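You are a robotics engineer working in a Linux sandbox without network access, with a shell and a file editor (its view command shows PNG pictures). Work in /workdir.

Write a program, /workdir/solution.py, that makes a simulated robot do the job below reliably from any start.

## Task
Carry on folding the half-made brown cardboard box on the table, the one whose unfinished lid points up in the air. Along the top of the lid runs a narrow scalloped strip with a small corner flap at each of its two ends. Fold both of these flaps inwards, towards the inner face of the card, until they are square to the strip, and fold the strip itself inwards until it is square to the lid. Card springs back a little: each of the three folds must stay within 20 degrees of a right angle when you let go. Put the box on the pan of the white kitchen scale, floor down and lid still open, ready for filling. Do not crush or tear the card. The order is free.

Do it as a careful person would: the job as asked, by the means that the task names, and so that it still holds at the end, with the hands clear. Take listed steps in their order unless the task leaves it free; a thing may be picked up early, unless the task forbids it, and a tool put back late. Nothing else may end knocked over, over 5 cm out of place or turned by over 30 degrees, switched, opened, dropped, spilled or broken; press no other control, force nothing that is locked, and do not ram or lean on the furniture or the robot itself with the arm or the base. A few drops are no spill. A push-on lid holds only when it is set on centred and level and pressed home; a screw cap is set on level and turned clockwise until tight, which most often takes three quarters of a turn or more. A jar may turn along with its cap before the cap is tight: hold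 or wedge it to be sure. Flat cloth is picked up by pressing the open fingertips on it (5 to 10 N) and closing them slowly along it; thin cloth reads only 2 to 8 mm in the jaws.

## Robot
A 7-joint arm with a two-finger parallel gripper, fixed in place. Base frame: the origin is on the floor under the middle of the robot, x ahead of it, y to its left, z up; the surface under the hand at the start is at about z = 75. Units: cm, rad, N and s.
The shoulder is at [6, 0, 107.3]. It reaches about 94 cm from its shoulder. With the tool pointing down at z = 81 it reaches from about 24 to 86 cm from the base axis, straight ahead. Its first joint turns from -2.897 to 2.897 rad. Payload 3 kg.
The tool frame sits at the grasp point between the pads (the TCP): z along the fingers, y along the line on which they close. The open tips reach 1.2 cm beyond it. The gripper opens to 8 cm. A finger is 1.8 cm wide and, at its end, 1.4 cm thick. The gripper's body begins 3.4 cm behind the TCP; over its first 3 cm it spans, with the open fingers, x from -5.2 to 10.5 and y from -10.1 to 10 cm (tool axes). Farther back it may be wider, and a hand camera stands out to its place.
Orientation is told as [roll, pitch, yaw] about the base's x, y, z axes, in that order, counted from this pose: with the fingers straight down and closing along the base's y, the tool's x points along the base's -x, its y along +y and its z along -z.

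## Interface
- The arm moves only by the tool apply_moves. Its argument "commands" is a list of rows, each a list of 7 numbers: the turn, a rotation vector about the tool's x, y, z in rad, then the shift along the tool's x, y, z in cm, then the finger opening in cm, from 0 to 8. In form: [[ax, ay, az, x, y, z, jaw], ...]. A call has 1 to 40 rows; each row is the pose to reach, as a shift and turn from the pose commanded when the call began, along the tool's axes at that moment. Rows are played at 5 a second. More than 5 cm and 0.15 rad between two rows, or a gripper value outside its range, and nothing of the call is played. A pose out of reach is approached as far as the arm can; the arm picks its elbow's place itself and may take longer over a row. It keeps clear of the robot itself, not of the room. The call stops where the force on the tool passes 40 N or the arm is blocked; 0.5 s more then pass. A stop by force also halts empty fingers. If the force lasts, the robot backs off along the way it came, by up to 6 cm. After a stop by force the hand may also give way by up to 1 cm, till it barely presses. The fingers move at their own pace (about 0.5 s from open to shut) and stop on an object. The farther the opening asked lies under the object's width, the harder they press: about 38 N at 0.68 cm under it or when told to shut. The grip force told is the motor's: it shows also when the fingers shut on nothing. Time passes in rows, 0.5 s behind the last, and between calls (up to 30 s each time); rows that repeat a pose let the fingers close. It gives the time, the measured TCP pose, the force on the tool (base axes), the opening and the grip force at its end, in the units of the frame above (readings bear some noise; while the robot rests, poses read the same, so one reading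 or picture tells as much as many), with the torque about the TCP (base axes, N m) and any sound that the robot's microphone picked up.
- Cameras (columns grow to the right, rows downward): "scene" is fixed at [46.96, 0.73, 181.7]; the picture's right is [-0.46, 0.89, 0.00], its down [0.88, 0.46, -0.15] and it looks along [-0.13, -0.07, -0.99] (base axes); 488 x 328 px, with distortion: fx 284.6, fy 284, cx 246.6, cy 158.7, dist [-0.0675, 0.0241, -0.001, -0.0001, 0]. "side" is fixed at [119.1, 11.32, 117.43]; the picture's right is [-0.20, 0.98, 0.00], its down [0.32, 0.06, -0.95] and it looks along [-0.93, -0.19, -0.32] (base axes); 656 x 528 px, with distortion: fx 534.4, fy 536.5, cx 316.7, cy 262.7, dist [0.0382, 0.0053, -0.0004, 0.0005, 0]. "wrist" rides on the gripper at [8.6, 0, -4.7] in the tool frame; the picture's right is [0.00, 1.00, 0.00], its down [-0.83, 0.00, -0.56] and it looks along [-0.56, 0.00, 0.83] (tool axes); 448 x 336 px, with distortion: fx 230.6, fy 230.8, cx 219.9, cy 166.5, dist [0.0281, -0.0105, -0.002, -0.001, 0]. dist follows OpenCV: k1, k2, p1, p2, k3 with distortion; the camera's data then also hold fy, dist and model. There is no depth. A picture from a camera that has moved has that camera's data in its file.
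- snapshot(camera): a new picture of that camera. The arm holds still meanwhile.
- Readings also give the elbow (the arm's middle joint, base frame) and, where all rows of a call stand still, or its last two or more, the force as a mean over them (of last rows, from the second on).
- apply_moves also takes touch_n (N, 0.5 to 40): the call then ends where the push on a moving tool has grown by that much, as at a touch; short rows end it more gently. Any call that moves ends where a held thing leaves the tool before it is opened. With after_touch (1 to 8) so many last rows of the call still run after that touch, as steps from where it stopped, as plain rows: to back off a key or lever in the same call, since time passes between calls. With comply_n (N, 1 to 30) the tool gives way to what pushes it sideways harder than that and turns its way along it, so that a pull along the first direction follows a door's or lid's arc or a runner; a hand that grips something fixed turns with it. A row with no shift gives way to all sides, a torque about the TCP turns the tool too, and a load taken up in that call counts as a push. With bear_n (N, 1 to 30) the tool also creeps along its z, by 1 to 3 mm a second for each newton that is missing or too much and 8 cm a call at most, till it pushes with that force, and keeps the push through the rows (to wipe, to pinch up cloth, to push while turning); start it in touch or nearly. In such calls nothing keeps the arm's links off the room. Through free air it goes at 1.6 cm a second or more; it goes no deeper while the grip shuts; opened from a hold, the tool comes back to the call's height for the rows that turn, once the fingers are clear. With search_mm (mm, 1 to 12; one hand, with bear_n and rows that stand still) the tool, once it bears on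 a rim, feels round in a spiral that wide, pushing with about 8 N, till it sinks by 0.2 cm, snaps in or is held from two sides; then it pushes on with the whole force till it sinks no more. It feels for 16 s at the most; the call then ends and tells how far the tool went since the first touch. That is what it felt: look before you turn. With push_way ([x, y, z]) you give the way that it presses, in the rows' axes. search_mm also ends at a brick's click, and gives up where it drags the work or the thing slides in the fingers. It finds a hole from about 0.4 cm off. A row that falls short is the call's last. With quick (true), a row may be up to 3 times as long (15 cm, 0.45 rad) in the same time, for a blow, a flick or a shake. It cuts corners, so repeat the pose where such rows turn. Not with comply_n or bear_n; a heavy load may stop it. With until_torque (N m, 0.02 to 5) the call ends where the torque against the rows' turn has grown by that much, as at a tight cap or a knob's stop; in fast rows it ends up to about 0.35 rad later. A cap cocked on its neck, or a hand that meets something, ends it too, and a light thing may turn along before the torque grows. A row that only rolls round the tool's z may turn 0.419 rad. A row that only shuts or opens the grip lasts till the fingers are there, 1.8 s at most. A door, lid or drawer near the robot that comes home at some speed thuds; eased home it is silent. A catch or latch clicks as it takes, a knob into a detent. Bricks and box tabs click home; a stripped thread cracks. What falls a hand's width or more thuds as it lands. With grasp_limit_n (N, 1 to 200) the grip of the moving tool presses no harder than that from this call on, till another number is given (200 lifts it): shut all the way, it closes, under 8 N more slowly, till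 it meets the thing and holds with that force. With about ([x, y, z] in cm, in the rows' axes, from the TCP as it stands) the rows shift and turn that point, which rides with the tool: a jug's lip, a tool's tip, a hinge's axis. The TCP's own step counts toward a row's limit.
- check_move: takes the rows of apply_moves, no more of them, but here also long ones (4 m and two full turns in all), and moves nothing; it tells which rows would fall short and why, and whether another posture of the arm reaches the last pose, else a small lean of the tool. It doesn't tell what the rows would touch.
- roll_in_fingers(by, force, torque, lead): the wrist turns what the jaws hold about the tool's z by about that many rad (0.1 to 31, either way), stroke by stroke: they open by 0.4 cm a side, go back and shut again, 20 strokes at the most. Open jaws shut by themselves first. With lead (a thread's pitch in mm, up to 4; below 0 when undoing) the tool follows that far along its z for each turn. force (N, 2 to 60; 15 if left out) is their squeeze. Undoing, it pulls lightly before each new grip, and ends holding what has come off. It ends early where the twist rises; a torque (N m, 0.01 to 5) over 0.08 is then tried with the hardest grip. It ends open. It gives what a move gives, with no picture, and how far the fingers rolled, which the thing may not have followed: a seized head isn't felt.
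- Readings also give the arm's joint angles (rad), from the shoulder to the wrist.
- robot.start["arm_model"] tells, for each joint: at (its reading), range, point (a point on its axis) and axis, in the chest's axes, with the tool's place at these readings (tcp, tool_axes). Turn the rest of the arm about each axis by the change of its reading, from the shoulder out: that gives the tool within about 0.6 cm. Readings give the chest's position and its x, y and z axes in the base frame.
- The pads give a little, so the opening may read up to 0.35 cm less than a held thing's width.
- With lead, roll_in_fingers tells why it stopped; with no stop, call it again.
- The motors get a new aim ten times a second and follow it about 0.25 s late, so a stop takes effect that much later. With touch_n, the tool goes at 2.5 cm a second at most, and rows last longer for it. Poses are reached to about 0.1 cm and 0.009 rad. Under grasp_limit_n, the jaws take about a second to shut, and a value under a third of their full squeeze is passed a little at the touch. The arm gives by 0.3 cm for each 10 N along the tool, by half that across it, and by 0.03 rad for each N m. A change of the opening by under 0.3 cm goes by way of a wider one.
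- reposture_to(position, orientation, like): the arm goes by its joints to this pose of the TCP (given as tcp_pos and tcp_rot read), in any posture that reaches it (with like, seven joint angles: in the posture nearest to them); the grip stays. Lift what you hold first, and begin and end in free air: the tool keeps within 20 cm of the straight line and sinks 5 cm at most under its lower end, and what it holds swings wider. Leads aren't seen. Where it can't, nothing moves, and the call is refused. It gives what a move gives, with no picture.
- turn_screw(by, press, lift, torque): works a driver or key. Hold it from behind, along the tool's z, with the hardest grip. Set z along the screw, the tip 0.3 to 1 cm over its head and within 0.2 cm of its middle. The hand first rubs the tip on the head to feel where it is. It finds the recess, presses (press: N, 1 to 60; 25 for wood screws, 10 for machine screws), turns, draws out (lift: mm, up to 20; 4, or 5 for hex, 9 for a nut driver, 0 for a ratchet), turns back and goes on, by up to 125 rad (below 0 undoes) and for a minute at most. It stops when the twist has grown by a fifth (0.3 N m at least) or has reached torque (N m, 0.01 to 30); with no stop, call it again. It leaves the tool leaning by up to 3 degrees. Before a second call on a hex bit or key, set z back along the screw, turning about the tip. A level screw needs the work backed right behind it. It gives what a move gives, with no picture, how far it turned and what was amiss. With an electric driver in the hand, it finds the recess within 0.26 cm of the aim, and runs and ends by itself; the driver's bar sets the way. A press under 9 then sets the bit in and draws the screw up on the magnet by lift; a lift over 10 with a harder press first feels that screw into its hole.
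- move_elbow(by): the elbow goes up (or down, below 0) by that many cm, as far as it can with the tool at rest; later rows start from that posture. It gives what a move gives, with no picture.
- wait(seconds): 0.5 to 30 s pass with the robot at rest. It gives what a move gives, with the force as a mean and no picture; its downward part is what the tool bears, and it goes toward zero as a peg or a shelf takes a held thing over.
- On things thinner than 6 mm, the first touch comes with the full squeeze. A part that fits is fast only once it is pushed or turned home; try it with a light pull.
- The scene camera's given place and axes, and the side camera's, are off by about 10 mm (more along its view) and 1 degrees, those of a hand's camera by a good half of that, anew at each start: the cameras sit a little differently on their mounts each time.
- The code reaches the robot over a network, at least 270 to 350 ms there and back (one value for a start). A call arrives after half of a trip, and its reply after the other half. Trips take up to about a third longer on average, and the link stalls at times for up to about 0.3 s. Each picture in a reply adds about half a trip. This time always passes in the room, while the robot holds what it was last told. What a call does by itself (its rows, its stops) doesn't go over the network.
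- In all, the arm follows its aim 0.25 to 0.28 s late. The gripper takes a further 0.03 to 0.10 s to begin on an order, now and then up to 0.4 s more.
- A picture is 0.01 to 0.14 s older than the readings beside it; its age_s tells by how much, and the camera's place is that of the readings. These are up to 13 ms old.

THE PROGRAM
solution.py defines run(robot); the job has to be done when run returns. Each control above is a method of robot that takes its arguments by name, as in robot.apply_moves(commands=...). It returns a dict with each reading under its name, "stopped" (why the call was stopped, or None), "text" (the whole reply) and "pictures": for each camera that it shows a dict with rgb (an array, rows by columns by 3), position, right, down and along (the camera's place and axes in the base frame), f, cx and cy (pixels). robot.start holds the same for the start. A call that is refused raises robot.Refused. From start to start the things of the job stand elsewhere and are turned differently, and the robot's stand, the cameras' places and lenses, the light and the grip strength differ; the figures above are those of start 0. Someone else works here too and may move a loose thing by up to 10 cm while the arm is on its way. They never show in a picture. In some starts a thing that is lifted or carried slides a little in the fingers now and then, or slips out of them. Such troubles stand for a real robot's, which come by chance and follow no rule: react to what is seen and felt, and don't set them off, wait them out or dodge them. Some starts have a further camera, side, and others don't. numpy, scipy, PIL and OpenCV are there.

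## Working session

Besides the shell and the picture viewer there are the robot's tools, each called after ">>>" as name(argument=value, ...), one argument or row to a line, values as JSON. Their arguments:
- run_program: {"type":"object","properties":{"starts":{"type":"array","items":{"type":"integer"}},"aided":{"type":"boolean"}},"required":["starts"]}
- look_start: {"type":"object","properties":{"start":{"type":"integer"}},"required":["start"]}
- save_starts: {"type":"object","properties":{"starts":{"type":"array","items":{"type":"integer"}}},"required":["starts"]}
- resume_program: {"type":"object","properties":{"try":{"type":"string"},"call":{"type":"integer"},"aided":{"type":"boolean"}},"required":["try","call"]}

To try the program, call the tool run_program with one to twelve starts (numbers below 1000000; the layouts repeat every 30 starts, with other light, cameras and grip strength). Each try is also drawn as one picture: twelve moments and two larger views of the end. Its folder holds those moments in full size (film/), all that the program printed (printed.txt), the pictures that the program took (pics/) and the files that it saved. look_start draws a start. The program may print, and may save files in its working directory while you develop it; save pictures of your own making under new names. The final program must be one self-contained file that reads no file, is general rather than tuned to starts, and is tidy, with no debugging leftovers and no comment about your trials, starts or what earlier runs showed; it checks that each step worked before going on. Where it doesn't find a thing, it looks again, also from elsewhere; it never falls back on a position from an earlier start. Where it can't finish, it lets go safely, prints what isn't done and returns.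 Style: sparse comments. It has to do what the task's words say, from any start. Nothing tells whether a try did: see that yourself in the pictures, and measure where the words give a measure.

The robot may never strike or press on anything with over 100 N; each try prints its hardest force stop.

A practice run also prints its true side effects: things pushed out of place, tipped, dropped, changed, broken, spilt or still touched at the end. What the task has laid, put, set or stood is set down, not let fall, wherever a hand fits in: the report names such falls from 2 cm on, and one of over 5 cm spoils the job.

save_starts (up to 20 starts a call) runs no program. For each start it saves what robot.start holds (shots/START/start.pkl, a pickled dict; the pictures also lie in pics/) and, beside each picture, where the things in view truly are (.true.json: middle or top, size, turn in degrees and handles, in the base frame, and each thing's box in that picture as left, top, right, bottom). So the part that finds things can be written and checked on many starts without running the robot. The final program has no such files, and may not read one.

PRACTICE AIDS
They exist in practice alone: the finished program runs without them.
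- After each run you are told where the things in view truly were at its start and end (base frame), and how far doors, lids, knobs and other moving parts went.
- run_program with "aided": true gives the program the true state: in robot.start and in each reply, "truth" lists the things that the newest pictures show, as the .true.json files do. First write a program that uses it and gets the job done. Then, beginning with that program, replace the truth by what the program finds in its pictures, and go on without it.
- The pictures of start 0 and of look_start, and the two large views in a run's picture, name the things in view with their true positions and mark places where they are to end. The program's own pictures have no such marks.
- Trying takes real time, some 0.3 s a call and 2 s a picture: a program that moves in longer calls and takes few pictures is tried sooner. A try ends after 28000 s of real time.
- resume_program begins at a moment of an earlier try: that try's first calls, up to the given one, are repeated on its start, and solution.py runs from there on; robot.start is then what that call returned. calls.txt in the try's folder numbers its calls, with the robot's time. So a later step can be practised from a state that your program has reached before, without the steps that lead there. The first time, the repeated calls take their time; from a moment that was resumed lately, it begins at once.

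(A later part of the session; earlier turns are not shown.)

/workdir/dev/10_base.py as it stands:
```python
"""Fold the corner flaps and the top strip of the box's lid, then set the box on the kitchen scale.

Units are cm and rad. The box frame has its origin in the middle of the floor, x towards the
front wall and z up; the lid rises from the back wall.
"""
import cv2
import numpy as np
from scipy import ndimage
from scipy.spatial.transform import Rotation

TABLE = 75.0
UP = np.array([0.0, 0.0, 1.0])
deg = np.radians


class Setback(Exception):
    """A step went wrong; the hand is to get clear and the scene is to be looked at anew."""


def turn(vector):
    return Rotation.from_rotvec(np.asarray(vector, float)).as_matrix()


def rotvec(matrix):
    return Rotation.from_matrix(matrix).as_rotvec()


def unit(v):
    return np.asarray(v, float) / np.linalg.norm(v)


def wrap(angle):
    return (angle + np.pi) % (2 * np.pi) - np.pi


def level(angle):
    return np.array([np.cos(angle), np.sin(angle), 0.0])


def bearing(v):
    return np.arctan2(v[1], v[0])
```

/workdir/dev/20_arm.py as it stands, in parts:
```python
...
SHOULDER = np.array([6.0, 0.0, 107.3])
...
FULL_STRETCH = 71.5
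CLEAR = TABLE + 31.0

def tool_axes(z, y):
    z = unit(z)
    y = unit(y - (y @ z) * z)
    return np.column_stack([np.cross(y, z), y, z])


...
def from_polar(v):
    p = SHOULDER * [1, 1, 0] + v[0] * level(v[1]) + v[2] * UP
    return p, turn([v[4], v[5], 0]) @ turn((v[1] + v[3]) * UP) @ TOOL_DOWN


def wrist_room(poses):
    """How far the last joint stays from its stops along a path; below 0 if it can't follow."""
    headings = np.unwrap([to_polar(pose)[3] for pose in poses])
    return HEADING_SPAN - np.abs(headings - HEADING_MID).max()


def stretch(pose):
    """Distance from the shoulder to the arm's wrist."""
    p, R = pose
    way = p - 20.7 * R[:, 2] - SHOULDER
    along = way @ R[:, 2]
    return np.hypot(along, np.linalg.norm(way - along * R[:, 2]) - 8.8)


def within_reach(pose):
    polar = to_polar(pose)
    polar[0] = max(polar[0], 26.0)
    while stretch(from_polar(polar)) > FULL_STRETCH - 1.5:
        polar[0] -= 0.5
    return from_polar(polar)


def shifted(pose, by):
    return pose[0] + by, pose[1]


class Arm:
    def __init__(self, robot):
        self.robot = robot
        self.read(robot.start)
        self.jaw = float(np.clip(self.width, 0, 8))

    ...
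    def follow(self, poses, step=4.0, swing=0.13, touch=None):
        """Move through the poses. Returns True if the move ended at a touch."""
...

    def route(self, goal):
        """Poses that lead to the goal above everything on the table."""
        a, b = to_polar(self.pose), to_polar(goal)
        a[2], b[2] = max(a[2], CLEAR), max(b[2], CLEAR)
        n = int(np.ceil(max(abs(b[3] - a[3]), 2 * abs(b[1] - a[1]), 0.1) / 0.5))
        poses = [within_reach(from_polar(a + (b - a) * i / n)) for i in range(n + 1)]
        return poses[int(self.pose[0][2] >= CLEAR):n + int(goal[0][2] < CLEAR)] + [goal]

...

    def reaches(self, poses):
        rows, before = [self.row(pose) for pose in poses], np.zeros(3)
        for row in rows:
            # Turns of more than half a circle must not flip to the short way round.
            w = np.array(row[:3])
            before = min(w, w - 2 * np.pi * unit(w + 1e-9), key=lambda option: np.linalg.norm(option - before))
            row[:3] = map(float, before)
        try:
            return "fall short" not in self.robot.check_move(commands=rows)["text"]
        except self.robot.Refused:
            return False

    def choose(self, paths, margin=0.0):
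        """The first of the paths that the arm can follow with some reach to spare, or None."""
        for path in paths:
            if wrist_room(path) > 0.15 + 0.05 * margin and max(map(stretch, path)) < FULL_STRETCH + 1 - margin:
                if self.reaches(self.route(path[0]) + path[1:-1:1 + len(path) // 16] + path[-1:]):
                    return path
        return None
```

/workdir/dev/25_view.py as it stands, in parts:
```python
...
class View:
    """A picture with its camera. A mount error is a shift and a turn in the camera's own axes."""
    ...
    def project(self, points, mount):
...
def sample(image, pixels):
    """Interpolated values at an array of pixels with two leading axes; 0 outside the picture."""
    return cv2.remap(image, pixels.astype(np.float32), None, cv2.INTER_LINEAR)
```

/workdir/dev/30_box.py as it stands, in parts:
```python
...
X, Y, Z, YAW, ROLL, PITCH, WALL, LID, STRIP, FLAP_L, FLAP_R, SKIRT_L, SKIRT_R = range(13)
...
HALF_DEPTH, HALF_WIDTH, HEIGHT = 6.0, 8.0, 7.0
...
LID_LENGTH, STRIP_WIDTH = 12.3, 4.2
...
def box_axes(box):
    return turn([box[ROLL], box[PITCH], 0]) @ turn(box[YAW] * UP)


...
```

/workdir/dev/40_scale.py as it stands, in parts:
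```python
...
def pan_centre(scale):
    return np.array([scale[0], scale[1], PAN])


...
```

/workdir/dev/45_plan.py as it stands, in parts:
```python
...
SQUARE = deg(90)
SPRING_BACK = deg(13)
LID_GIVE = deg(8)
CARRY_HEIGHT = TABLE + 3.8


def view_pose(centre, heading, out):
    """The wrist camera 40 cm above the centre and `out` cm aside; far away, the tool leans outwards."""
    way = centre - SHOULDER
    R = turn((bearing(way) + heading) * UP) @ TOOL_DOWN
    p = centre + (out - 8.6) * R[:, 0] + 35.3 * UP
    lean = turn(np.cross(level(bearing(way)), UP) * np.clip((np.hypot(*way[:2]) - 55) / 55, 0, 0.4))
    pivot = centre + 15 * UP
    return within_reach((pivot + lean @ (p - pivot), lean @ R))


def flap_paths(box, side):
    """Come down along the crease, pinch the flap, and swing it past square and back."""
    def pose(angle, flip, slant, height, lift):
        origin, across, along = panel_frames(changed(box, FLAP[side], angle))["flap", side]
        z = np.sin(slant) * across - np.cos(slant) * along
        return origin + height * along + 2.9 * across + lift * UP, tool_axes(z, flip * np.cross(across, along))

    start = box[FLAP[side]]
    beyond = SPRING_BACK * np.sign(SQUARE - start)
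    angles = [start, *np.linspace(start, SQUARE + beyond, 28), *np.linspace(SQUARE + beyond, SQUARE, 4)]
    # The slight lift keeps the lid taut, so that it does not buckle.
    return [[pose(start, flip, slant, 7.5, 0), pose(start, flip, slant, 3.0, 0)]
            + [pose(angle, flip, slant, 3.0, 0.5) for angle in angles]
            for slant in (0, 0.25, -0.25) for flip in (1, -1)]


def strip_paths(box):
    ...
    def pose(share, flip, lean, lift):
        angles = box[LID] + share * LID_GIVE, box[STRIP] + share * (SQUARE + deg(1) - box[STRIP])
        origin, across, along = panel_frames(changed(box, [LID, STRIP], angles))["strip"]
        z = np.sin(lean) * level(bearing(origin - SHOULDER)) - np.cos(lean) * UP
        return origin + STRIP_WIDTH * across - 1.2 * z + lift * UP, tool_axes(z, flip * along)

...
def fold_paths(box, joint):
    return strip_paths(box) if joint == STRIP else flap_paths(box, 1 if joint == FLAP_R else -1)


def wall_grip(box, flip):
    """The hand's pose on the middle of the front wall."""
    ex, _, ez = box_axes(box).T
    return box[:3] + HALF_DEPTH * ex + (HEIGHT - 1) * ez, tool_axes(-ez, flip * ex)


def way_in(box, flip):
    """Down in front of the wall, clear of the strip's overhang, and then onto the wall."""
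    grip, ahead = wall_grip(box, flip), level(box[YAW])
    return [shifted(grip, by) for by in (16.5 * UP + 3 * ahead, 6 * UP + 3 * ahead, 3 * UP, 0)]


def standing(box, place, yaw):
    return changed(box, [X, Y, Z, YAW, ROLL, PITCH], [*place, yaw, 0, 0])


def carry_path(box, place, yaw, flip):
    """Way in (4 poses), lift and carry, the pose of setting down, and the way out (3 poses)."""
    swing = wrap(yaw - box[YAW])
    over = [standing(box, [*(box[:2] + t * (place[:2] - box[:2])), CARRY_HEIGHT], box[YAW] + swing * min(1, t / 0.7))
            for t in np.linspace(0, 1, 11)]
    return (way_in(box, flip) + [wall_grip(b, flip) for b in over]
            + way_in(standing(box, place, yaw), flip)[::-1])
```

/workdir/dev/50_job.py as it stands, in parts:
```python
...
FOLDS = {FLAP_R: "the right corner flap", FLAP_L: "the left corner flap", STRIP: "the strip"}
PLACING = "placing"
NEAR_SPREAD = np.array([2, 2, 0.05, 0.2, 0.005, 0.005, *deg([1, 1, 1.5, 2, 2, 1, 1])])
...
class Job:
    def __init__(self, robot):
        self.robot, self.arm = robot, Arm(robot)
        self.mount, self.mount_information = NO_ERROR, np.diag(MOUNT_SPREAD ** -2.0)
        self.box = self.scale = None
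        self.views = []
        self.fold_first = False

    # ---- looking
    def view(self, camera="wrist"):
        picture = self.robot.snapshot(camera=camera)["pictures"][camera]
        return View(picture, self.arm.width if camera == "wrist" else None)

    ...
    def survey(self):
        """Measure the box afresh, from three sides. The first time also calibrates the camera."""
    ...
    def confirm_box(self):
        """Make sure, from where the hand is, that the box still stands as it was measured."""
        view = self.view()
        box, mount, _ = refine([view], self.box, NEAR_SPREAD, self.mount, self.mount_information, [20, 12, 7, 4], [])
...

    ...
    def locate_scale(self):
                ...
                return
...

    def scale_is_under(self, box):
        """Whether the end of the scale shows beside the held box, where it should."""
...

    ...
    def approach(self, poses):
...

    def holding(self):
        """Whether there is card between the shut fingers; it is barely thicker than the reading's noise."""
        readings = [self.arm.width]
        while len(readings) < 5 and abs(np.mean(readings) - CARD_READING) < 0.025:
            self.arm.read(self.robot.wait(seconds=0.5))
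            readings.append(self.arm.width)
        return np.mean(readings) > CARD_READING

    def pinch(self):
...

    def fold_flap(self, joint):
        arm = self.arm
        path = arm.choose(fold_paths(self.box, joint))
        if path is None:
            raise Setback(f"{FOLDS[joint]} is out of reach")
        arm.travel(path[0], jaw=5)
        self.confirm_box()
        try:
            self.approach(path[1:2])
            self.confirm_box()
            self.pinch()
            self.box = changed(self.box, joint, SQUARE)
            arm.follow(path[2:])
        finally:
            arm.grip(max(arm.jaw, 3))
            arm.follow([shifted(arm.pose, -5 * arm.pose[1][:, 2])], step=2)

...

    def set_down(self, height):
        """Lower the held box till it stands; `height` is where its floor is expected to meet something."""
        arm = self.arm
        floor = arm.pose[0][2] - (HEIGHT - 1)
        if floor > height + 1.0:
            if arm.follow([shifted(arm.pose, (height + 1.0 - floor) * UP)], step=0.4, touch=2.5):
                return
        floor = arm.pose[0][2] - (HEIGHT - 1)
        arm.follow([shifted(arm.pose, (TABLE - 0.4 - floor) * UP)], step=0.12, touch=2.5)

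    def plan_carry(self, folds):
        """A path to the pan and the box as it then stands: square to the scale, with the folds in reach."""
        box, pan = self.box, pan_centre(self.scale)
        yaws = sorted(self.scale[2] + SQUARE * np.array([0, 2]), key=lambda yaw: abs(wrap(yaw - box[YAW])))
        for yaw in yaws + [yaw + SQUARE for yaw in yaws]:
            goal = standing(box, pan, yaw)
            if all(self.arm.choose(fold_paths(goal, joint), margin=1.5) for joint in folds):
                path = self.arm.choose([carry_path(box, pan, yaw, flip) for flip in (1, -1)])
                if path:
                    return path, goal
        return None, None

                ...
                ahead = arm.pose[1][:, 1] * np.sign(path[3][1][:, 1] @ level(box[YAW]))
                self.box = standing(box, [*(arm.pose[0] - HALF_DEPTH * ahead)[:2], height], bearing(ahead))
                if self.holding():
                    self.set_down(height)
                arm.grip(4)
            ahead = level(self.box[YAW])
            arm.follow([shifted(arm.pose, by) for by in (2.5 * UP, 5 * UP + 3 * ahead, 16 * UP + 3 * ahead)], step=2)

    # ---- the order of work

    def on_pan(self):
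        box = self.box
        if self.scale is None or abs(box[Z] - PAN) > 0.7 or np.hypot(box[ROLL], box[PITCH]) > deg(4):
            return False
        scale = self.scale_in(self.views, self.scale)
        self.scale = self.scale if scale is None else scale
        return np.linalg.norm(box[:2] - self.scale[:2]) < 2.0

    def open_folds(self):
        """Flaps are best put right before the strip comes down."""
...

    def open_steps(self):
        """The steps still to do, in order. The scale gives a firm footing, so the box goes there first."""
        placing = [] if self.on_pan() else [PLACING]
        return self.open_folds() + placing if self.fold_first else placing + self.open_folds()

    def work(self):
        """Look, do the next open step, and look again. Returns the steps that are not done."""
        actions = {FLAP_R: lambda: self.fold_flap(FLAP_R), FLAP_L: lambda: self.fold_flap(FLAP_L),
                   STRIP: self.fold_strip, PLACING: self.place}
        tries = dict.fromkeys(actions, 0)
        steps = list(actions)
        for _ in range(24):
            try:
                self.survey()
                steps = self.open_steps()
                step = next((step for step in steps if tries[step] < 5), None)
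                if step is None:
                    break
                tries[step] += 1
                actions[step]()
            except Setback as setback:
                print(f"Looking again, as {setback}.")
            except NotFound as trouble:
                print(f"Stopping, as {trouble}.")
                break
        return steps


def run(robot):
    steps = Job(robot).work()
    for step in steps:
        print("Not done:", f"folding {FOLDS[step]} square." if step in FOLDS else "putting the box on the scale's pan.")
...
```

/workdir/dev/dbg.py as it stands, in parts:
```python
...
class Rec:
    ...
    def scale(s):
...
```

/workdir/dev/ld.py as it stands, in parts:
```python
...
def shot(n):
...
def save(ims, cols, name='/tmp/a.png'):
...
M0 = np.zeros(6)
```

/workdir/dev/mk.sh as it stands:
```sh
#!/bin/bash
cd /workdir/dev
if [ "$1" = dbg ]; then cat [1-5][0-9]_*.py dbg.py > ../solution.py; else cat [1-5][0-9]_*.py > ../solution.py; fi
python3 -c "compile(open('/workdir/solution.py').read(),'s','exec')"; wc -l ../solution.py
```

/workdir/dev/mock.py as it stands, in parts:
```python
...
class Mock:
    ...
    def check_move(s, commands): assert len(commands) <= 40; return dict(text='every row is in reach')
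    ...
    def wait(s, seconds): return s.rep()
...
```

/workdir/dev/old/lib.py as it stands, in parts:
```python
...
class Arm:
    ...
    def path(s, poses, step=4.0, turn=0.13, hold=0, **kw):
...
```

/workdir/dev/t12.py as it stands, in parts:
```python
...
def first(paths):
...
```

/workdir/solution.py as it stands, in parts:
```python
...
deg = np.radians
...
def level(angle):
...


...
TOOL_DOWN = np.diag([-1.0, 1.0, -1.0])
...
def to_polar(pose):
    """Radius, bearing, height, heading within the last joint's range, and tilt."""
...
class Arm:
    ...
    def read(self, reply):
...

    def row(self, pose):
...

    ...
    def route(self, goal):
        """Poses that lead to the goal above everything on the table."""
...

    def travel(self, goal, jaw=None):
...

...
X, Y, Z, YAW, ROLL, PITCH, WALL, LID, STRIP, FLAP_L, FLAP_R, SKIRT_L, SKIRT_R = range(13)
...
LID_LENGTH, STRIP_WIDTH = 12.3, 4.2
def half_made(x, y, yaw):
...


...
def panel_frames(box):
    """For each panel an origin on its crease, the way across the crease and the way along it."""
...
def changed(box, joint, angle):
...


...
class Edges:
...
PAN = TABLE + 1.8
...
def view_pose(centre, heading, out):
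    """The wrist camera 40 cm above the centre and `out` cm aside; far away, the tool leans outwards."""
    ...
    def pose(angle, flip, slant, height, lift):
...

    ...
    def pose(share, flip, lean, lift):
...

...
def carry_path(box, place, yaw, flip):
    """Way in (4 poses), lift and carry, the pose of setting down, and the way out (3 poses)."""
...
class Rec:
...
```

```bash
cd /workdir/dev; cat > exp.py <<'E'

def run(robot):
    r = Rec(robot); arm = Arm(r)
    def show(tag): print(tag, to_polar(arm.pose), r.o['joint angles'], r.o['elbow'])
    arm.read(r.wait(seconds=.5)); show('start')
    box = half_made(28.2, 31, deg(128)); path = carry_path(box, np.array([40.3, 54.4, PAN]), deg(45), 1)
    rows = [arm.row(p) for p in arm.route(path[0])]
    print(r.check_move(commands=rows)['text'])
    print(r.move_elbow(by=30)['text'][:200]); arm.read(r.o); show('up')
    print(r.check_move(commands=rows)['text'])
    for k in range(3):
        for h in (-1.2, .8, 2.8)[::1 - 2 * (k % 2)]:
            arm.travel(view_pose(box[:3] - 4 * level(box[YAW]), h, 14)); show(h)
    print([(round(j['range'][0], 2), round(j['range'][1], 2)) for j in robot.start['arm_model']['joints']] if 'arm_model' in robot.start and 'joints' in robot.start['arm_model'] else robot.start.get('arm_model', {}).get('range'))
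E
./mk.sh dbg; cat exp.py >> ../solution.py; python3 -c "
import pickle; d=pickle.load(open('/workdir/shots/14/start.pkl','rb')); print(d['arm_model']); print(d['joint angles'], d['tcp_pos'])"
```

```text
1041 ../solution.py
{'at': [1.09275, -0.30857, 0.38415, 2.01935, 0.11554, 1.41058, 1.44182], 'range': [[-2.86234, 2.86234], [-1.72788, 1.72788], [-2.86234, 2.86234], [0.10472, 3.03687], [-2.86234, 2.86234], [-0.57596, 3.12414], [-3.64774, 2.07694]], 'point': [[6.0, 0.0, 0.0], [6.0, 0.0, 0.0], [1.58, -8.52, 30.11], [2.19, -0.63, 32.43], [6.3, 38.38, 34.4], [6.3, 38.38, 34.4], [7.43, 47.11, 23.7]], 'axis': [[0.0, 0.0, 1.0], [-0.8879, 0.4601, 0.0], [-0.1397, -0.2697, 0.9528], [-0.9874, 0.1096, -0.1138], [0.1271, 0.979, -0.1595], [-0.9917, 0.1287, 0.0001], [-0.0001, 0.0, -1.0]], 'slides': [False, False, False, False, False, False, False], 'tcp': [7.43, 47.11, 13.7], 'tool_axes': [[-1.0, 0.0001, 0.0001], [0.0001, 1.0, 0.0], [-0.0001, 0.0, -1.0]]}
[1.093, -0.309, 0.384, 2.019, 0.115, 1.41, 1.442] [7.42, 47.09, 121.02]
```

>>> resume_program(
  try="020_start14",
  call=12,
  aided=false,
)

```text
start 14: the program crashed; ended at 36 s after 5 calls; force stops 0; side effects: none; picture: runs/024_start14/film.png
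truly, at the start (base frame, cm): right lid corner flap middle [25.3, 18.0, 95.9], turned to 10.0 degrees (shut 90.0, open 0.0); left lid corner flap middle [41.6, 30.8, 95.9], turned to 10.0 degrees (shut 90.0, open 0.0); front lid skirt middle [33.7, 24.1, 96.0], turned to 30.0 degrees (shut 90.0, open 0.0); half-folded box middle [28.2, 31.0, 75.0], turned 128.0 degrees; kitchen scale pan top [40.3, 54.4, 76.8], turned -45.0 degrees
truly, at the end (base frame, cm): right lid corner flap middle [25.3, 18.0, 95.9], turned to 10.0 degrees (shut 90.0, open 0.0); left lid corner flap middle [41.6, 30.8, 95.9], turned to 10.0 degrees (shut 90.0, open 0.0); front lid skirt middle [33.7, 24.1, 96.0], turned to 30.0 degrees (shut 90.0, open 0.0); half-folded box middle [28.2, 31.0, 75.0], turned 128.0 degrees; kitchen scale pan top [40.3, 54.4, 76.8], turned -45.0 degrees; lid left locking tongue middle [42.2, 30.4, 92.2], turned to -0.0 degrees (shut 11.0, open 0.0); left lid skirt middle [41.6, 31.0, 87.5], turned to -0.0 degrees (shut 90.0, open 0.0); lid panel middle [33.4, 24.5, 88.0], turned to -0.0 degrees (shut 90.0, open 0.0); front left locking tongue middle [31.9, 38.4, 79.6], turned to 25.0 degrees (shut 25.0, open 0.0); front left corner flap middle [32.5, 38.3, 78.5], turned to 90.0 degrees (shut 90.0, open 0.0); front wall middle [24.5, 35.8, 78.5], turned to 90.0 degrees (shut 90.0, open 0.0); lid right locking tongue middle [25.6, 17.3, 92.2], turned to -0.0 degrees (shut 11.0, open 0.0); left wall middle [34.5, 36.0, 78.3], turned to 90.0 degrees (shut 90.0, open 0.0); back left locking tongue middle [36.7, 33.3, 79.4], turned to 0.0 degrees (shut 25.0, open 0.0); kitchen scale tare button middle [36.8, 43.2, 76.9], slid to -0.0 (shut 0.0, open 0.2); back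 left corner flap middle [36.7, 32.7, 78.8], turned to 93.0 degrees (shut 90.0, open 0.0)
truly, parts that move: right lid corner flap turns from 90 (shut) to 0 (open) degrees: 10 at the start, 10 to 10 on the way, 10 at the end; left lid corner flap turns from 90 (shut) to 0 (open) degrees: 10 at the start, 10 to 10 on the way, 10 at the end; front lid skirt turns from 90 (shut) to 0 (open) degrees: 30 at the start, 30 to 30 on the way, 30 at the end; lid right locking tongue turns from 11 (shut) to 0 (open) degrees: -0 at the start, -0 to -0 on the way, -0 at the end; lid panel turns from 90 (shut) to 0 (open) degrees: -0 at the start, -0 to -0 on the way, -0 at the end; lid left locking tongue turns from 11 (shut) to 0 (open) degrees: -0 at the start, -0 to -0 on the way, -0 at the end; right lid skirt turns from 90 (shut) to 0 (open) degrees: -0 at the start, -0 to -0 on the way, -0 at the end; left lid skirt turns from 90 (shut) to 0 (open) degrees: -0 at the start, -0 to -0 on the way, -0 at the end
start [ 58.25   1.19 110.91  -1.37   0.15  -0.1 ] [2.623, 0.798, -1.744, 1.977, 0.864, 1.236, 0.815] [-8.57, 17.95, 130.62]
  # check would fall short: row 1, 2, 3 (row 1: the arm would meet the robot's body; short by 1.1 cm and 0.052 rad; another posture of the arm reaches the last 
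would fall short: row 1, 2, 3 (row 1: the arm would meet the robot's body; short by 1.1 cm and 0.052 rad; another posture of the arm reaches the last pose)
t: 33.7
tcp_pos: [27.93, 53.98, 110.91]
tcp_rot: [0.169, -0.068, -0.195]
wrist_force: [1.6, 0.0, -0.4]
wrist_torque: [0.06, 0.11, 0.01]
grip_width: 7.99
finger_force: 0.1
joint angles: [2.77, 0.279, -
up [ 58.26   1.18 110.91  -1.37   0.15  -0.1 ] [2.77, 0.279, -1.665, 2.028, 0.309, 0.976, 1.164] [1.43, 10.65, 137.81]
  # check would fall short: row 1, 2, 3 (row 1: the arm would meet the robot's body; short by 1.1 cm and 0.052 rad; another posture of the arm reaches the last 
would fall short: row 1, 2, 3 (row 1: the arm would meet the robot's body; short by 1.1 cm and 0.052 rad; another posture of the arm reaches the last pose)
Traceback (most recent call last):
  File "solution.py", line 1054, in run
    arm.travel(view_pose(box[:3] - 4 * level(box[YAW]), h, 14)); show(h)
    ~~~~~~~~~~^^^^^^^^^^^^^^^^^^^^^^^^^^^^^^^^^^^^^^^^^^^^^^^^^
  File "solution.py", line 161, in travel
    self.follow(self.route(goal), step=4.5, swing=0.14)
    ~~~~~~~~~~~^^^^^^^^^^^^^^^^^^^^^^^^^^^^^^^^^^^^^^^^
  File "solution.py", line 139, in follow
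    raise Setback("a move fell short")
<run_path>.Setback: a move fell short
```

```bash
cd /workdir/dev; cat > exp.py <<'E'

def run(robot):
    r = Rec(robot); arm = Arm(r)
    def show(tag): print(tag, r.o['t'], to_polar(arm.pose)[:4], r.o['joint angles'])
    def repo(pose):
        q = r.o['joint angles']; pol = to_polar(pose)
        like = [pol[1], (pol[0] - 48) / 35, 0, 2.0, 0, 1.2, -pol[3]]
        o = r.reposture_to(position=[*map(float, pose[0])], orientation=[*map(float, Rotation.from_matrix(pose[1] @ TOOL_DOWN).as_euler('xyz'))], like=[*map(float, like)])
        arm.read(o); print('   err', np.linalg.norm(arm.pose[0] - pose[0]).round(2), o['stopped'])
    show('start')
    box = half_made(28.2, 31, deg(128)); pan = np.array([40.3, 54.4, PAN])
    poses = [view_pose(box[:3] - 4 * level(box[YAW]), h, 14) for h in (-1.2, .8, 2.8)] + [view_pose(pan, h, 20) for h in (2.8, .8, -1.2)]
    for p in poses: arm.travel(p); show('t')
    repo(arm.pose); show('repo')
    for p in poses: repo(p); show('r')
    print(r.o['text'])
E
./mk.sh dbg; cat exp.py >> ../solution.py
```

```text
1041 ../solution.py
```

>>> run_program(
  starts=[14],
  aided=true,
)

```text
start 14: the program ran to its end; ended at 45 s after 13 calls; force stops 0; side effects: none; picture: runs/025_start14/film.png
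truly, at the start (base frame, cm): right lid corner flap middle [25.3, 18.0, 95.9], turned to 10.0 degrees (shut 90.0, open 0.0); left lid corner flap middle [41.6, 30.8, 95.9], turned to 10.0 degrees (shut 90.0, open 0.0); front lid skirt middle [33.7, 24.1, 96.0], turned to 30.0 degrees (shut 90.0, open 0.0); half-folded box middle [28.2, 31.0, 75.0], turned 128.0 degrees; kitchen scale pan top [40.3, 54.4, 76.8], turned -45.0 degrees
truly, at the end (base frame, cm): right lid corner flap middle [25.3, 18.0, 95.9], turned to 10.0 degrees (shut 90.0, open 0.0); left lid corner flap middle [41.6, 30.8, 95.9], turned to 10.0 degrees (shut 90.0, open 0.0); front lid skirt middle [33.7, 24.1, 96.0], turned to 30.0 degrees (shut 90.0, open 0.0); half-folded box middle [28.2, 31.0, 75.0], turned 128.0 degrees; kitchen scale pan top [40.3, 54.4, 76.8], turned -45.0 degrees; lid left locking tongue middle [42.2, 30.4, 92.2], turned to -0.0 degrees (shut 11.0, open 0.0); front left locking tongue middle [31.9, 38.4, 79.6], turned to 25.0 degrees (shut 25.0, open 0.0); left lid skirt middle [41.6, 31.0, 87.5], turned to -0.0 degrees (shut 90.0, open 0.0); front left corner flap middle [32.5, 38.3, 78.5], turned to 90.0 degrees (shut 90.0, open 0.0); kitchen scale middle [39.0, 53.2, 75.9], turned -45.0 degrees; kitchen scale tare button middle [36.8, 43.2, 76.9], slid to -0.0 (shut 0.0, open 0.2); front wall middle [24.5, 35.8, 78.5], turned to 90.0 degrees (shut 90.0, open 0.0); lid panel middle [33.4, 24.5, 88.0], turned to -0.0 degrees (shut 90.0, open 0.0); left wall middle [34.5, 36.0, 78.3], turned to 90.0 degrees (shut 90.0, open 0.0); back left locking tongue middle [36.7, 33.3, 79.4], turned to 0.0 degrees (shut 25.0, open 0.0); back left corner flap middle [36.7,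 32.7, 78.8], turned to 93.0 degrees (shut 90.0, open 0.0)
truly, parts that move: right lid corner flap turns from 90 (shut) to 0 (open) degrees: 10 at the start, 10 to 10 on the way, 10 at the end; left lid corner flap turns from 90 (shut) to 0 (open) degrees: 10 at the start, 10 to 10 on the way, 10 at the end; front lid skirt turns from 90 (shut) to 0 (open) degrees: 30 at the start, 30 to 30 on the way, 30 at the end; lid right locking tongue turns from 11 (shut) to 0 (open) degrees: -0 at the start, -0 to -0 on the way, -0 at the end; lid panel turns from 90 (shut) to 0 (open) degrees: -0 at the start, -0 to -0 on the way, -0 at the end; lid left locking tongue turns from 11 (shut) to 0 (open) degrees: -0 at the start, -0 to -0 on the way, -0 at the end; right lid skirt turns from 90 (shut) to 0 (open) degrees: -0 at the start, -0 to -0 on the way, -0 at the end; left lid skirt turns from 90 (shut) to 0 (open) degrees: -0 at the start, -0 to -0 on the way, -0 at the end
start 0.0 [ 47.11   1.54 121.02  -1.54] [1.093, -0.309, 0.384, 2.019, 0.115, 1.41, 1.442]
t 2.4 [ 35.71   0.98 110.05  -1.34] [0.876, -0.625, 0.094, 2.585, 0.063, 1.182, 1.283]
t 6.3 [ 33.58   0.74 110.63   0.91] [1.227, -0.77, -0.414, 2.611, -0.297, 1.271, -0.635]
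t 10.3 [ 42.38   0.8  110.21   2.84] [1.827, -0.665, -0.874, 2.379, -0.522, 1.271, -2.405]
t 12.8 [ 71.43   0.95 113.67   2.85] [1.658, 0.606, -0.997, 1.365, 0.562, 1.278, -3.135]
t 16.8 [ 53.67   0.86 110.49   0.95] [2.532, 0.637, -1.883, 2.147, 0.747, 1.145, -1.47]
t 20.7 [ 57.78   1.19 111.01  -1.38] [2.646, 0.764, -1.742, 1.981, 0.819, 1.234, 0.841]
   err 0.02 None
repo 24.6 [ 57.77   1.19 111.    -1.38] [1.365, -0.021, -0.161, 2.033, -0.051, 0.972, 1.412]
   err 0.03 None
r 27.0 [ 35.59   0.99 110.31  -1.34] [0.56, -0.675, 0.368, 2.576, 0.246, 1.218, 1.117]
   err 0.02 None
r 31.2 [ 33.65   0.73 110.32   0.92] [0.182, -0.782, 0.463, 2.613, 0.335, 1.276, -1.229]
   err 0.04 None
r 34.3 [ 42.33   0.8  110.26   2.85] [1.002, -0.408, -0.18, 2.405, -0.077, 1.143, -2.78]
   err 0.07 None
r 37.0 [ 71.61   0.96 113.57   2.85] [0.93, 0.412, 0.03, 1.382, -0.005, 1.18, -2.848]
   err 0.04 None
r 40.5 [ 53.66   0.85 110.47   0.95] [0.906, -0.143, -0.056, 2.19, 0.023, 0.93, -0.967]
   err 0.05 None
r 44.7 [ 57.81   1.19 111.1   -1.39] [0.949, -0.024, 0.253, 2.037, -0.035, 0.963, 1.414]
t: 44.7
tcp_pos: [27.27, 53.75, 111.1]
tcp_rot: [0.157, -0.063, -0.199]
wrist_force: [-0.2, 0.1, -0.4]
wrist_torque: [-0.01, 0.0, 0.0]
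grip_width: 7.99
finger_force: 0.1
joint angles: [0.949, -0.024, 0.253, 2.037, -0.035, 0.963, 1.414]
elbow: [8.55, 7.13, 139.08]
chest position: [0.0, -0.0, 107.32]
chest axes: [[1.0, 0.0, 0.0], [0.0, 1.0, 0.0], [0.0, 0.0, 1.0]]
```

```bash
cd /workdir/dev; python3 - <<'E'
s=open('20_arm.py').read()
s=s.replace("CLEAR = TABLE + 31.0","CLEAR = TABLE + 32.0")
s=s.replace('''def within_reach(pose):
    polar = to_polar(pose)
    polar[0] = max(polar[0], 26.0)
    while stretch(from_polar(polar)) > FULL_STRETCH - 1.5:
        polar[0] -= 0.5
    return from_polar(polar)
''','''def within_reach(pose):
    polar = to_polar(pose)
    polar[0] = max(polar[0], 26.0)
    while stretch(from_polar(polar)) > FULL_STRETCH - 1.5:
        polar[0] -= 0.5
    return from_polar(polar)


def feasible(path, spare=0.0):
    return wrist_room(path) > 0.15 and max(map(stretch, path)) < FULL_STRETCH + 1 - spare
''')
a=s.index("    def route(self, goal):"); b=s.index("    def reaches(self, poses):")
s=s[:a]+'''    def swing(self, pose):
        """Go by the joints, into the plain posture with the elbow on top."""
        radius, way, _, heading = to_polar(pose)[:4]
        angles = Rotation.from_matrix(pose[1] @ TOOL_DOWN).as_euler("xyz")
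        like = np.array([way, (radius - 48) / 35, 0, 2.0, 0, 1.2, -heading])
        try:
            reply = self.robot.reposture_to(position=pose[0].tolist(), orientation=angles.tolist(), like=like.tolist())
        except self.robot.Refused as refusal:
            raise Setback(f"a move was refused: {refusal}")
        self.read(reply)
        if reply["stopped"]:
            raise Setback(f"a move was stopped: {reply['stopped']}")

    def travel(self, goal, jaw):
        """Go to the goal above everything on the table."""
        a, b = to_polar(self.pose), to_polar(goal)
        a[2], b[2] = max(a[2], CLEAR), max(b[2], CLEAR)
        if self.pose[0][2] < CLEAR - 0.5:
            self.follow([within_reach(from_polar(a))])
        legs = 1 + int(abs(b[1] - a[1]) / 0.8)
        for leg in range(1, legs + 1):
            self.swing(within_reach(from_polar(a + (b - a) * leg / legs)))
        if jaw != self.jaw or np.linalg.norm(goal[0] - self.pose[0]) > 0.3:
            self.jaw = float(jaw)
            self.follow([goal])

'''+s[b:]
a=s.index("    def choose(self")
s=s[:a]+'''    def choose(self, paths, jaw):
        """Go to the start of the first of the paths that the arm can follow, and return that path."""
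        for path in filter(feasible, paths):
            try:
                self.travel(path[0], jaw)
            except Setback:
                continue
            if self.reaches(path[1:-1:1 + len(path) // 30] + path[-1:]):
                return path
        raise OutOfReach
'''
s=s.replace("self.jaw = float(np.clip(self.width, 0, 8))","self.jaw = float(np.clip(round(self.width), 0, 8))")
open('20_arm.py','w').write(s)

s=open('10_base.py').read()
s=s.replace('''def turn(vector):''','''class OutOfReach(Exception):
    """The arm can't do the step where the box now stands."""


def turn(vector):''',1)
open('10_base.py','w').write(s)

s=open('45_plan.py').read()
s=s.replace('''def flap_paths(''','''def righting_paths(box):
    """From behind, ease the top of the lid forward with the shut fingers till the back wall is upright."""
    def pose(share, flip, lean, back=0.0, lift=0.0):
        angles = (1 - share) * box[WALL], box[LID] + share * WALL_DRAG
        origin, across, along = panel_frames(changed(box, [WALL, LID], angles))["strip"]
        rise = max(STRIP_WIDTH * across[2] - 2.8, -1.2)
        tip = origin + rise * (across / across[2] if rise > 0 else UP) - (0.9 + back) * level(box[YAW])
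        z = leaning_out(origin, lean)
        return tip - 1.2 * z + lift * UP, tool_axes(z, flip * along)

    return [[pose(0, flip, lean, 2.5, 6), pose(0, flip, lean, 2.5)]
            + [pose(share, flip, lean) for share in np.linspace(-0.05, 1, 22)]
            + [pose(1, flip, lean, back) for back in np.linspace(0.3, 3, 10)]
            for lean in (0, 0.15) for flip in (1, -1)]


def flap_paths(''',1)
s=s.replace('''def view_pose(''','''def leaning_out(place, lean):
    """The way down, leant away from the shoulder for more reach."""
    return np.sin(lean) * level(bearing(place - SHOULDER)) - np.cos(lean) * UP


def view_pose(''',1)
s=s.replace("z = np.sin(lean) * level(bearing(origin - SHOULDER)) - np.cos(lean) * UP\n        return origin","z = leaning_out(origin, lean)\n        return origin")
s=s.replace("LID_GIVE = deg(8)\n","LID_GIVE, WALL_DRAG = deg(8), deg(8)\n")
open('45_plan.py','w').write(s)
E
cat > exp.py <<'E'

def run(robot):
    r = Rec(robot); arm = Arm(r)
    def show(tag):
        T = r.T; g = lambda k: T[k]['now'] if k in T and T[k]['n'] == r.n else None
        print(tag, r.box()[:3], 'wall', g('back wall'), 'lid', g('lid panel'), 'strip', g('front lid skirt'))
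    r.wait(seconds=.5); box = r.box(); show('start')
    path = arm.choose(righting_paths(box), 0)
    arm.follow(path[1:2], step=1.5); show('down')
    for i in range(2, 34, 4): arm.follow(path[i:i + 4]); show(i)
    arm.follow([shifted(arm.pose, 6 * UP)], step=1); r.wait(seconds=5); show('end')
E
./mk.sh dbg; cat exp.py >> ../solution.py
```

```text
1086 ../solution.py
```

>>> resume_program(
  try="013_start3",
  call=6,
  aided=true,
)

```text
start 3: the program ran to its end; ended at 40 s after 15 calls; force stops 0; side effects: none; picture: runs/026_start3/film.png
truly, at the start (base frame, cm): right lid corner flap middle [61.0, 16.2, 95.9], turned to 10.0 degrees (shut 90.0, open 0.0); left lid corner flap middle [51.7, 34.7, 95.9], turned to 10.0 degrees (shut 90.0, open 0.0); front lid skirt middle [56.7, 25.6, 96.0], turned to 30.0 degrees (shut 90.0, open 0.0); half-folded box middle [48.8, 21.6, 75.0], turned -153.0 degrees; kitchen scale pan top [42.8, 49.9, 76.8], turned -45.0 degrees; lid right locking tongue middle [61.8, 16.2, 92.2], turned to -0.0 degrees (shut 11.0, open 0.0); right lid skirt middle [60.9, 15.9, 87.5], turned to -0.0 degrees (shut 90.0, open 0.0); lid panel middle [56.3, 25.4, 88.0], turned to -0.0 degrees (shut 90.0, open 0.0); front right locking tongue middle [49.0, 13.4, 79.6], turned to 25.0 degrees (shut 25.0, open 0.0)
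truly, at the end (base frame, cm): right lid corner flap middle [56.2, 13.8, 95.7], turned to 10.1 degrees (shut 90.0, open 0.0); left lid corner flap middle [47.0, 32.3, 95.7], turned to 10.1 degrees (shut 90.0, open 0.0); front lid skirt middle [51.9, 23.2, 95.9], turned to 31.3 degrees (shut 90.0, open 0.0); half-folded box middle [48.8, 21.6, 75.0], turned -153.0 degrees; kitchen scale pan top [42.8, 49.9, 76.8], turned -45.0 degrees; lid panel middle [53.7, 24.1, 88.1], turned to 8.6 degrees (shut 90.0, open 0.0); lid left locking tongue middle [48.5, 33.4, 92.4], turned to 0.0 degrees (shut 11.0, open 0.0); lid right locking tongue middle [58.0, 14.4, 92.4], turned to 0.0 degrees (shut 11.0, open 0.0); left lid skirt middle [49.1, 33.5, 87.7], turned to 0.0 degrees (shut 90.0, open 0.0); right lid skirt middle [58.5, 14.7, 87.7], turned to 0.0 degrees (shut 90.0, open 0.0); back wall middle [54.3, 24.4, 78.5], turned to 88.1 degrees (shut 90.0, open 0.0); back left locking tongue middle [48.3, 30.4, 79.4], turned to 0.0 degrees (shut 25.0, open 0.0); back left corner flap middle [48.4, 30.1, 78.5], turned to 93.0 degrees (shut 90.0, open 0.0); back right corner flap middle [55.3, 16.3, 78.5], turned to 93.0 degrees (shut 90.0, open 0.0); left wall middle [45.2, 28.8, 78.3], turned to 90.0 degrees (shut 90.0, open 0.0); right wall middle [52.4, 14.5, 78.3], turned to 90.0 degrees (shut 90.0, open 0.0)
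truly, parts that move: right lid corner flap turns from 90 (shut) to 0 (open) degrees: 10 at the start, 10 to 10.1 on the way, 10.1 at the end; left lid corner flap turns from 90 (shut) to 0 (open) degrees: 10 at the start, 10 to 10.1 on the way, 10.1 at the end; front lid skirt turns from 90 (shut) to 0 (open) degrees: 30 at the start, 30 to 31.3 on the way, 31.3 at the end; lid right locking tongue turns from 11 (shut) to 0 (open) degrees: -0 at the start, -0 to -0 on the way, 0 at the end; right lid skirt turns from 90 (shut) to 0 (open) degrees: -0 at the start, -0 to -0 on the way, 0 at the end; lid panel turns from 90 (shut) to 0 (open) degrees: -0 at the start, -0 to 9.1 on the way, 8.6 at the end; front right locking tongue turns from 25 (shut) to 0 (open) degrees: 25 at the start, 25 to 25 on the way, 25 at the end; lid left locking tongue turns from 11 (shut) to 0 (open) degrees: -0 at the start, -0 to -0 on the way, 0 at the end
start [48.8 21.6 75. ] wall 79.5 lid -0.0 strip 30.0
down [48.8 21.6 75. ] wall 79.5 lid -0.0 strip 30.0
2 [48.8 21.6 75. ] wall 80.0 lid 1.9 strip 31.3
6 [48.8 21.6 75. ] wall 81.7 lid 3.7 strip 31.3
10 [48.8 21.6 75. ] wall 84.6 lid 4.8 strip 31.3
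14 [48.8 21.6 75. ] wall 86.5 lid 6.8 strip 31.3
18 [48.8 21.6 75. ] wall 88.0 lid 9.1 strip 31.3
22 [48.8 21.6 75. ] wall 88.1 lid 8.9 strip 31.3
26 [48.8 21.6 75. ] wall 88.1 lid 8.6 strip 31.3
30 [48.8 21.6 75. ] wall 88.1 lid 8.6 strip 31.3
end [48.8 21.6 75. ] wall 88.1 lid 8.6 strip 31.3
```

```bash
cd /workdir/dev; cat > t15.py <<'E'
exec(open('ld.py').read())
c=[]
for s in range(30):
    d,T,box=shot(s)
    if 'side' not in d['pictures']: continue
    v=View(d['pictures']['side']); p=np.array(d['tcp_pos']); top=v.project(p+18*UP,M0); way=unit(p-v.origin)
    if top[1]>0 and 40<top[0]<v.rgb.shape[1]-40: c.append((abs(way[0]),s))
print(sorted(c)[::-1])
ims=[]
for _,s in sorted(c)[::-1][:2]:
    d,T,box=shot(s); v=View(d['pictures']['side']); p=np.array(d['tcp_pos'])
    Y,Zz=np.meshgrid(np.linspace(-15,15,450),np.linspace(24,-4,420)); P=p+np.stack([0*Y,Y,Zz],-1)
    im=sample(v.rgb,v.project(P,M0)).copy()
    for z in range(0,25,5): r=int((24-z)*15); cv2.line(im,(0,r),(450,r),(255,0,0),1); cv2.putText(im,str(z),(2,r-2),0,.4,(255,0,0))
    for y in range(-10,11,5): cv2.line(im,(int((y+15)*15),0),(int((y+15)*15),420),(255,0,0),1)
    ims.append(im)
save(ims,2)
E
python3 t15.py
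```

```text
[(np.float64(0.8204253506057476), 9), (np.float64(0.6012561580538796), 24), (np.float64(0.436722889038497), 19)]
```

View /tmp/a.png

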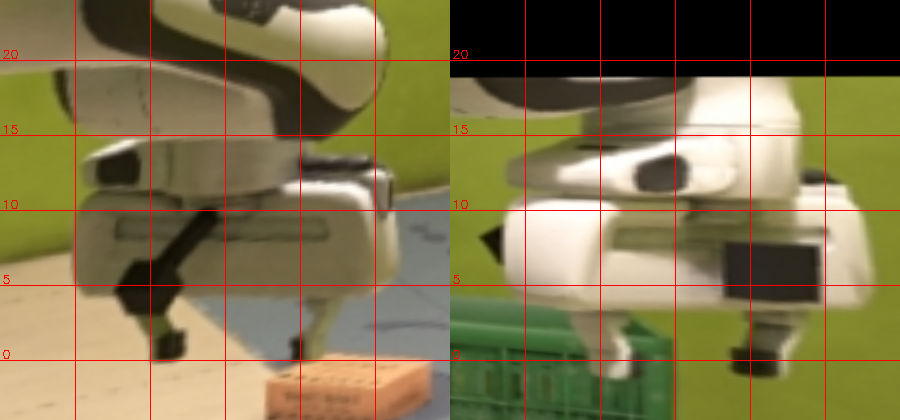

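```bash
cd /workdir/dev; python3 - <<'E'
s=open('45_plan.py').read()
s=s.replace("LID_GIVE, WALL_DRAG = deg(8), deg(8)\n","LID_GIVE = deg(4)\n")
a=s.index("def righting_paths"); b=s.index("def flap_paths")
s=s[:a]+'''def overhang(box):
    """How far the top of the lid leans out behind the box."""
    return (panel_frames(box)["back"][0] - panel_frames(box)["strip"][0]) @ box_axes(box)[:, 0]


def righting_paths(box):
    """From behind, ease the top of the lid forward with the shut fingers till it stands over the back wall."""
    def pose(share, flip, lean, back=0.0, lift=0.0):
        origin, across, along = panel_frames(changed(box, WALL, box[WALL] + share * swing))["strip"]
        rise = max(STRIP_WIDTH * across[2] - 2.8, -1.2)
        tip = origin + rise * (across / across[2] if rise > 0 else UP) - (0.9 + back) * level(box[YAW])
        z = leaning_out(origin, lean)
        return tip - 1.2 * z + lift * UP, tool_axes(z, flip * along)

    swing = np.arcsin(np.clip((overhang(box) - 0.6) / (HEIGHT + LID_LENGTH), 0, 1))
    return [[pose(0, flip, lean, 2.5, 6), pose(0, flip, lean, 2.5), pose(0, flip, lean, 0.6)]
            + [pose(share, flip, lean) for share in np.linspace(0, 1, 20)]
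            + [pose(1, flip, lean, back) for back in np.linspace(0.4, 2.4, 6)]
            for lean in (0, 0.15) for flip in (1, -1)]


'''+s[b:]
a=s.index("def way_in"); b=s.index("def standing")
s=s[:a]+'''def way_in(box, flip):
    """Down in front of the wall, clear of the strip's overhang, and then onto the wall."""
    grip, ahead = wall_grip(box, flip), level(box[YAW])
    return [shifted(grip, up * UP + out * ahead) for up, out in WAY_IN]


'''+s[b:]
s=s.replace("CARRY_HEIGHT = TABLE + 3.8\n","CARRY_HEIGHT = TABLE + 3.3\nWAY_IN = [(19, 6), (3, 6), (2.7, 2.8), (0.3, 2.8), (0, 0)]\n")
a=s.index("def carry_path")
s=s[:a]+'''def carry_path(box, goal, flip):
    """The way in, the carry at a low height, and the way out."""
    swing = wrap(goal[YAW] - box[YAW])
    over = [standing(box, [*(box[:2] + t * (goal[:2] - box[:2])), CARRY_HEIGHT], box[YAW] + swing * min(1, t / 0.7))
            for t in np.linspace(0, 1, 11)]
    return way_in(box, flip) + [wall_grip(b, flip) for b in over] + way_in(goal, flip)[::-1]
'''
open('45_plan.py','w').write(s)

s=open('50_job.py').read()
s=s.replace("        self.fold_first = False\n","")
s=s.replace('PLACING = "placing"','RIGHTING, PLACING = "righting", "placing"')
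a=s.index("    def fold_flap("); b=s.index("    def set_down(")
s=s[:a]+'''    def right_lid(self):
        """The back wall is not locked: leaning back, it would fall over when the box is handled."""
        arm = self.arm
        path = arm.choose(righting_paths(self.box), jaw=0)
        self.confirm_box()
        try:
            self.approach(path[1:3])
            arm.follow(path[3:])
        finally:
            arm.follow([shifted(arm.pose, 6 * UP)], step=1.5)

    def fold_flap(self, joint):
        arm = self.arm
        path = arm.choose(fold_paths(self.box, joint), jaw=5)
        self.confirm_box()
        try:
            self.approach(path[1:2])
            self.confirm_box()
            self.pinch()
            self.box = changed(self.box, joint, SQUARE)
            arm.follow(path[2:])
        finally:
            arm.grip(max(arm.jaw, 3))
            arm.follow([shifted(arm.pose, -5 * arm.pose[1][:, 2])], step=2)

    def fold_strip(self):
        arm = self.arm
        path = arm.choose(fold_paths(self.box, STRIP), jaw=0)
        self.confirm_box()
        try:
            self.box = changed(self.box, STRIP, deg(84))
            arm.follow(path[1:], step=1.5)
        finally:
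            arm.follow([shifted(arm.pose, 6 * UP)], step=1)

'''+s[b:]
a=s.index("    def plan_carry("); b=s.index("    # ---- the order of work")
s=s[:a]+'''    def goals(self):
        """Ways for the box to stand square on the scale. Those that leave its open folds in reach come first."""
        goals = [standing(self.box, pan_centre(self.scale), self.scale[2] + k * SQUARE) for k in (0, 2, 1, 3)]
        goals[:2] = sorted(goals[:2], key=lambda goal: abs(wrap(goal[YAW] - self.box[YAW])))
        return sorted(goals, key=lambda goal: sum(not any(feasible(path, 1.5) for path in fold_paths(goal, joint))
                                                  for joint in self.open_folds()))

    def place(self):
        arm, box = self.arm, self.box
        self.locate_scale()
        plans = [(carry_path(box, goal, flip), goal) for goal in self.goals() for flip in (1, -1)]
        path = arm.choose([path for path, _ in plans], jaw=8)
        goal = next(goal for other, goal in plans if other is path)
        entry, carry = path[:len(WAY_IN)], path[len(WAY_IN):-len(WAY_IN)]
        facing = np.sign(entry[-1][1][:, 1] @ level(box[YAW]))
        self.confirm_box()
        height = box[Z]
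        try:
            self.approach(entry[1:2])
            self.confirm_box()
            self.approach(entry[2:])
            self.pinch()
            self.bear(carry)
            if not self.scale_is_under(changed(goal, Z, CARRY_HEIGHT)):
                self.bear(carry[::-1])
                raise Setback("the scale is not where it was")
            height = PAN
        finally:
            ahead = level(bearing(facing * arm.pose[1][:, 1]))
            if arm.jaw == 0:
                self.box = standing(box, [*(arm.pose[0] - HALF_DEPTH * ahead)[:2], height], bearing(ahead))
                if self.holding():
                    self.set_down(height)
                arm.grip(8)
            out = (arm.pose[0] - self.box[:3]) @ ahead - HALF_DEPTH
            arm.follow([shifted(arm.pose, up * UP + (far - out) * ahead) for up, far in WAY_IN[::-1] if far > out - 0.5],
                       step=2)

'''+s[b:]
s=s.replace('''    def holding(self):''','''    def bear(self, poses):
        if self.arm.follow(poses, step=2, swing=0.05, touch=4.0):
            raise Setback("the box met something on its way")

    def holding(self):''')
a=s.index("    def open_steps"); b=s.index("def run(robot)")
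s=s[:a]+'''    def open_steps(self):
        return [RIGHTING] * (overhang(self.box) > 2.3) + self.open_folds() + [PLACING] * (not self.on_pan())

    def work(self):
        """Look, do the next open step, and look again. Returns the steps that are not done."""
        actions = {RIGHTING: self.right_lid, FLAP_R: lambda: self.fold_flap(FLAP_R),
                   FLAP_L: lambda: self.fold_flap(FLAP_L), STRIP: self.fold_strip, PLACING: self.place}
        tries, too_far = dict.fromkeys(actions, 0), set()
        steps = list(actions)
        for _ in range(24):
            try:
                self.survey()
                steps = self.open_steps()
                step = next((step for step in steps if tries[step] < 5 and step not in too_far), None)
                if step is None:
                    break
                tries[step] += 1
                actions[step]()
                if step == PLACING:
                    too_far.clear()
            except OutOfReach:
                too_far |= {step} if step in (RIGHTING, PLACING) else {step, STRIP}
            except Setback as setback:
                print(f"Looking again, as {setback}.")
            except NotFound as trouble:
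                print(f"Stopping, as {trouble}.")
                break
        return [step for step in steps if step != RIGHTING]


'''+s[b:]
s=s.replace("[RIGHTING] * (overhang(self.box) > 2.3)","[RIGHTING] * int(overhang(self.box) > 2.3)")
open('50_job.py','w').write(s)
E
./mk.sh dbg
```

```text
1095 ../solution.py
```

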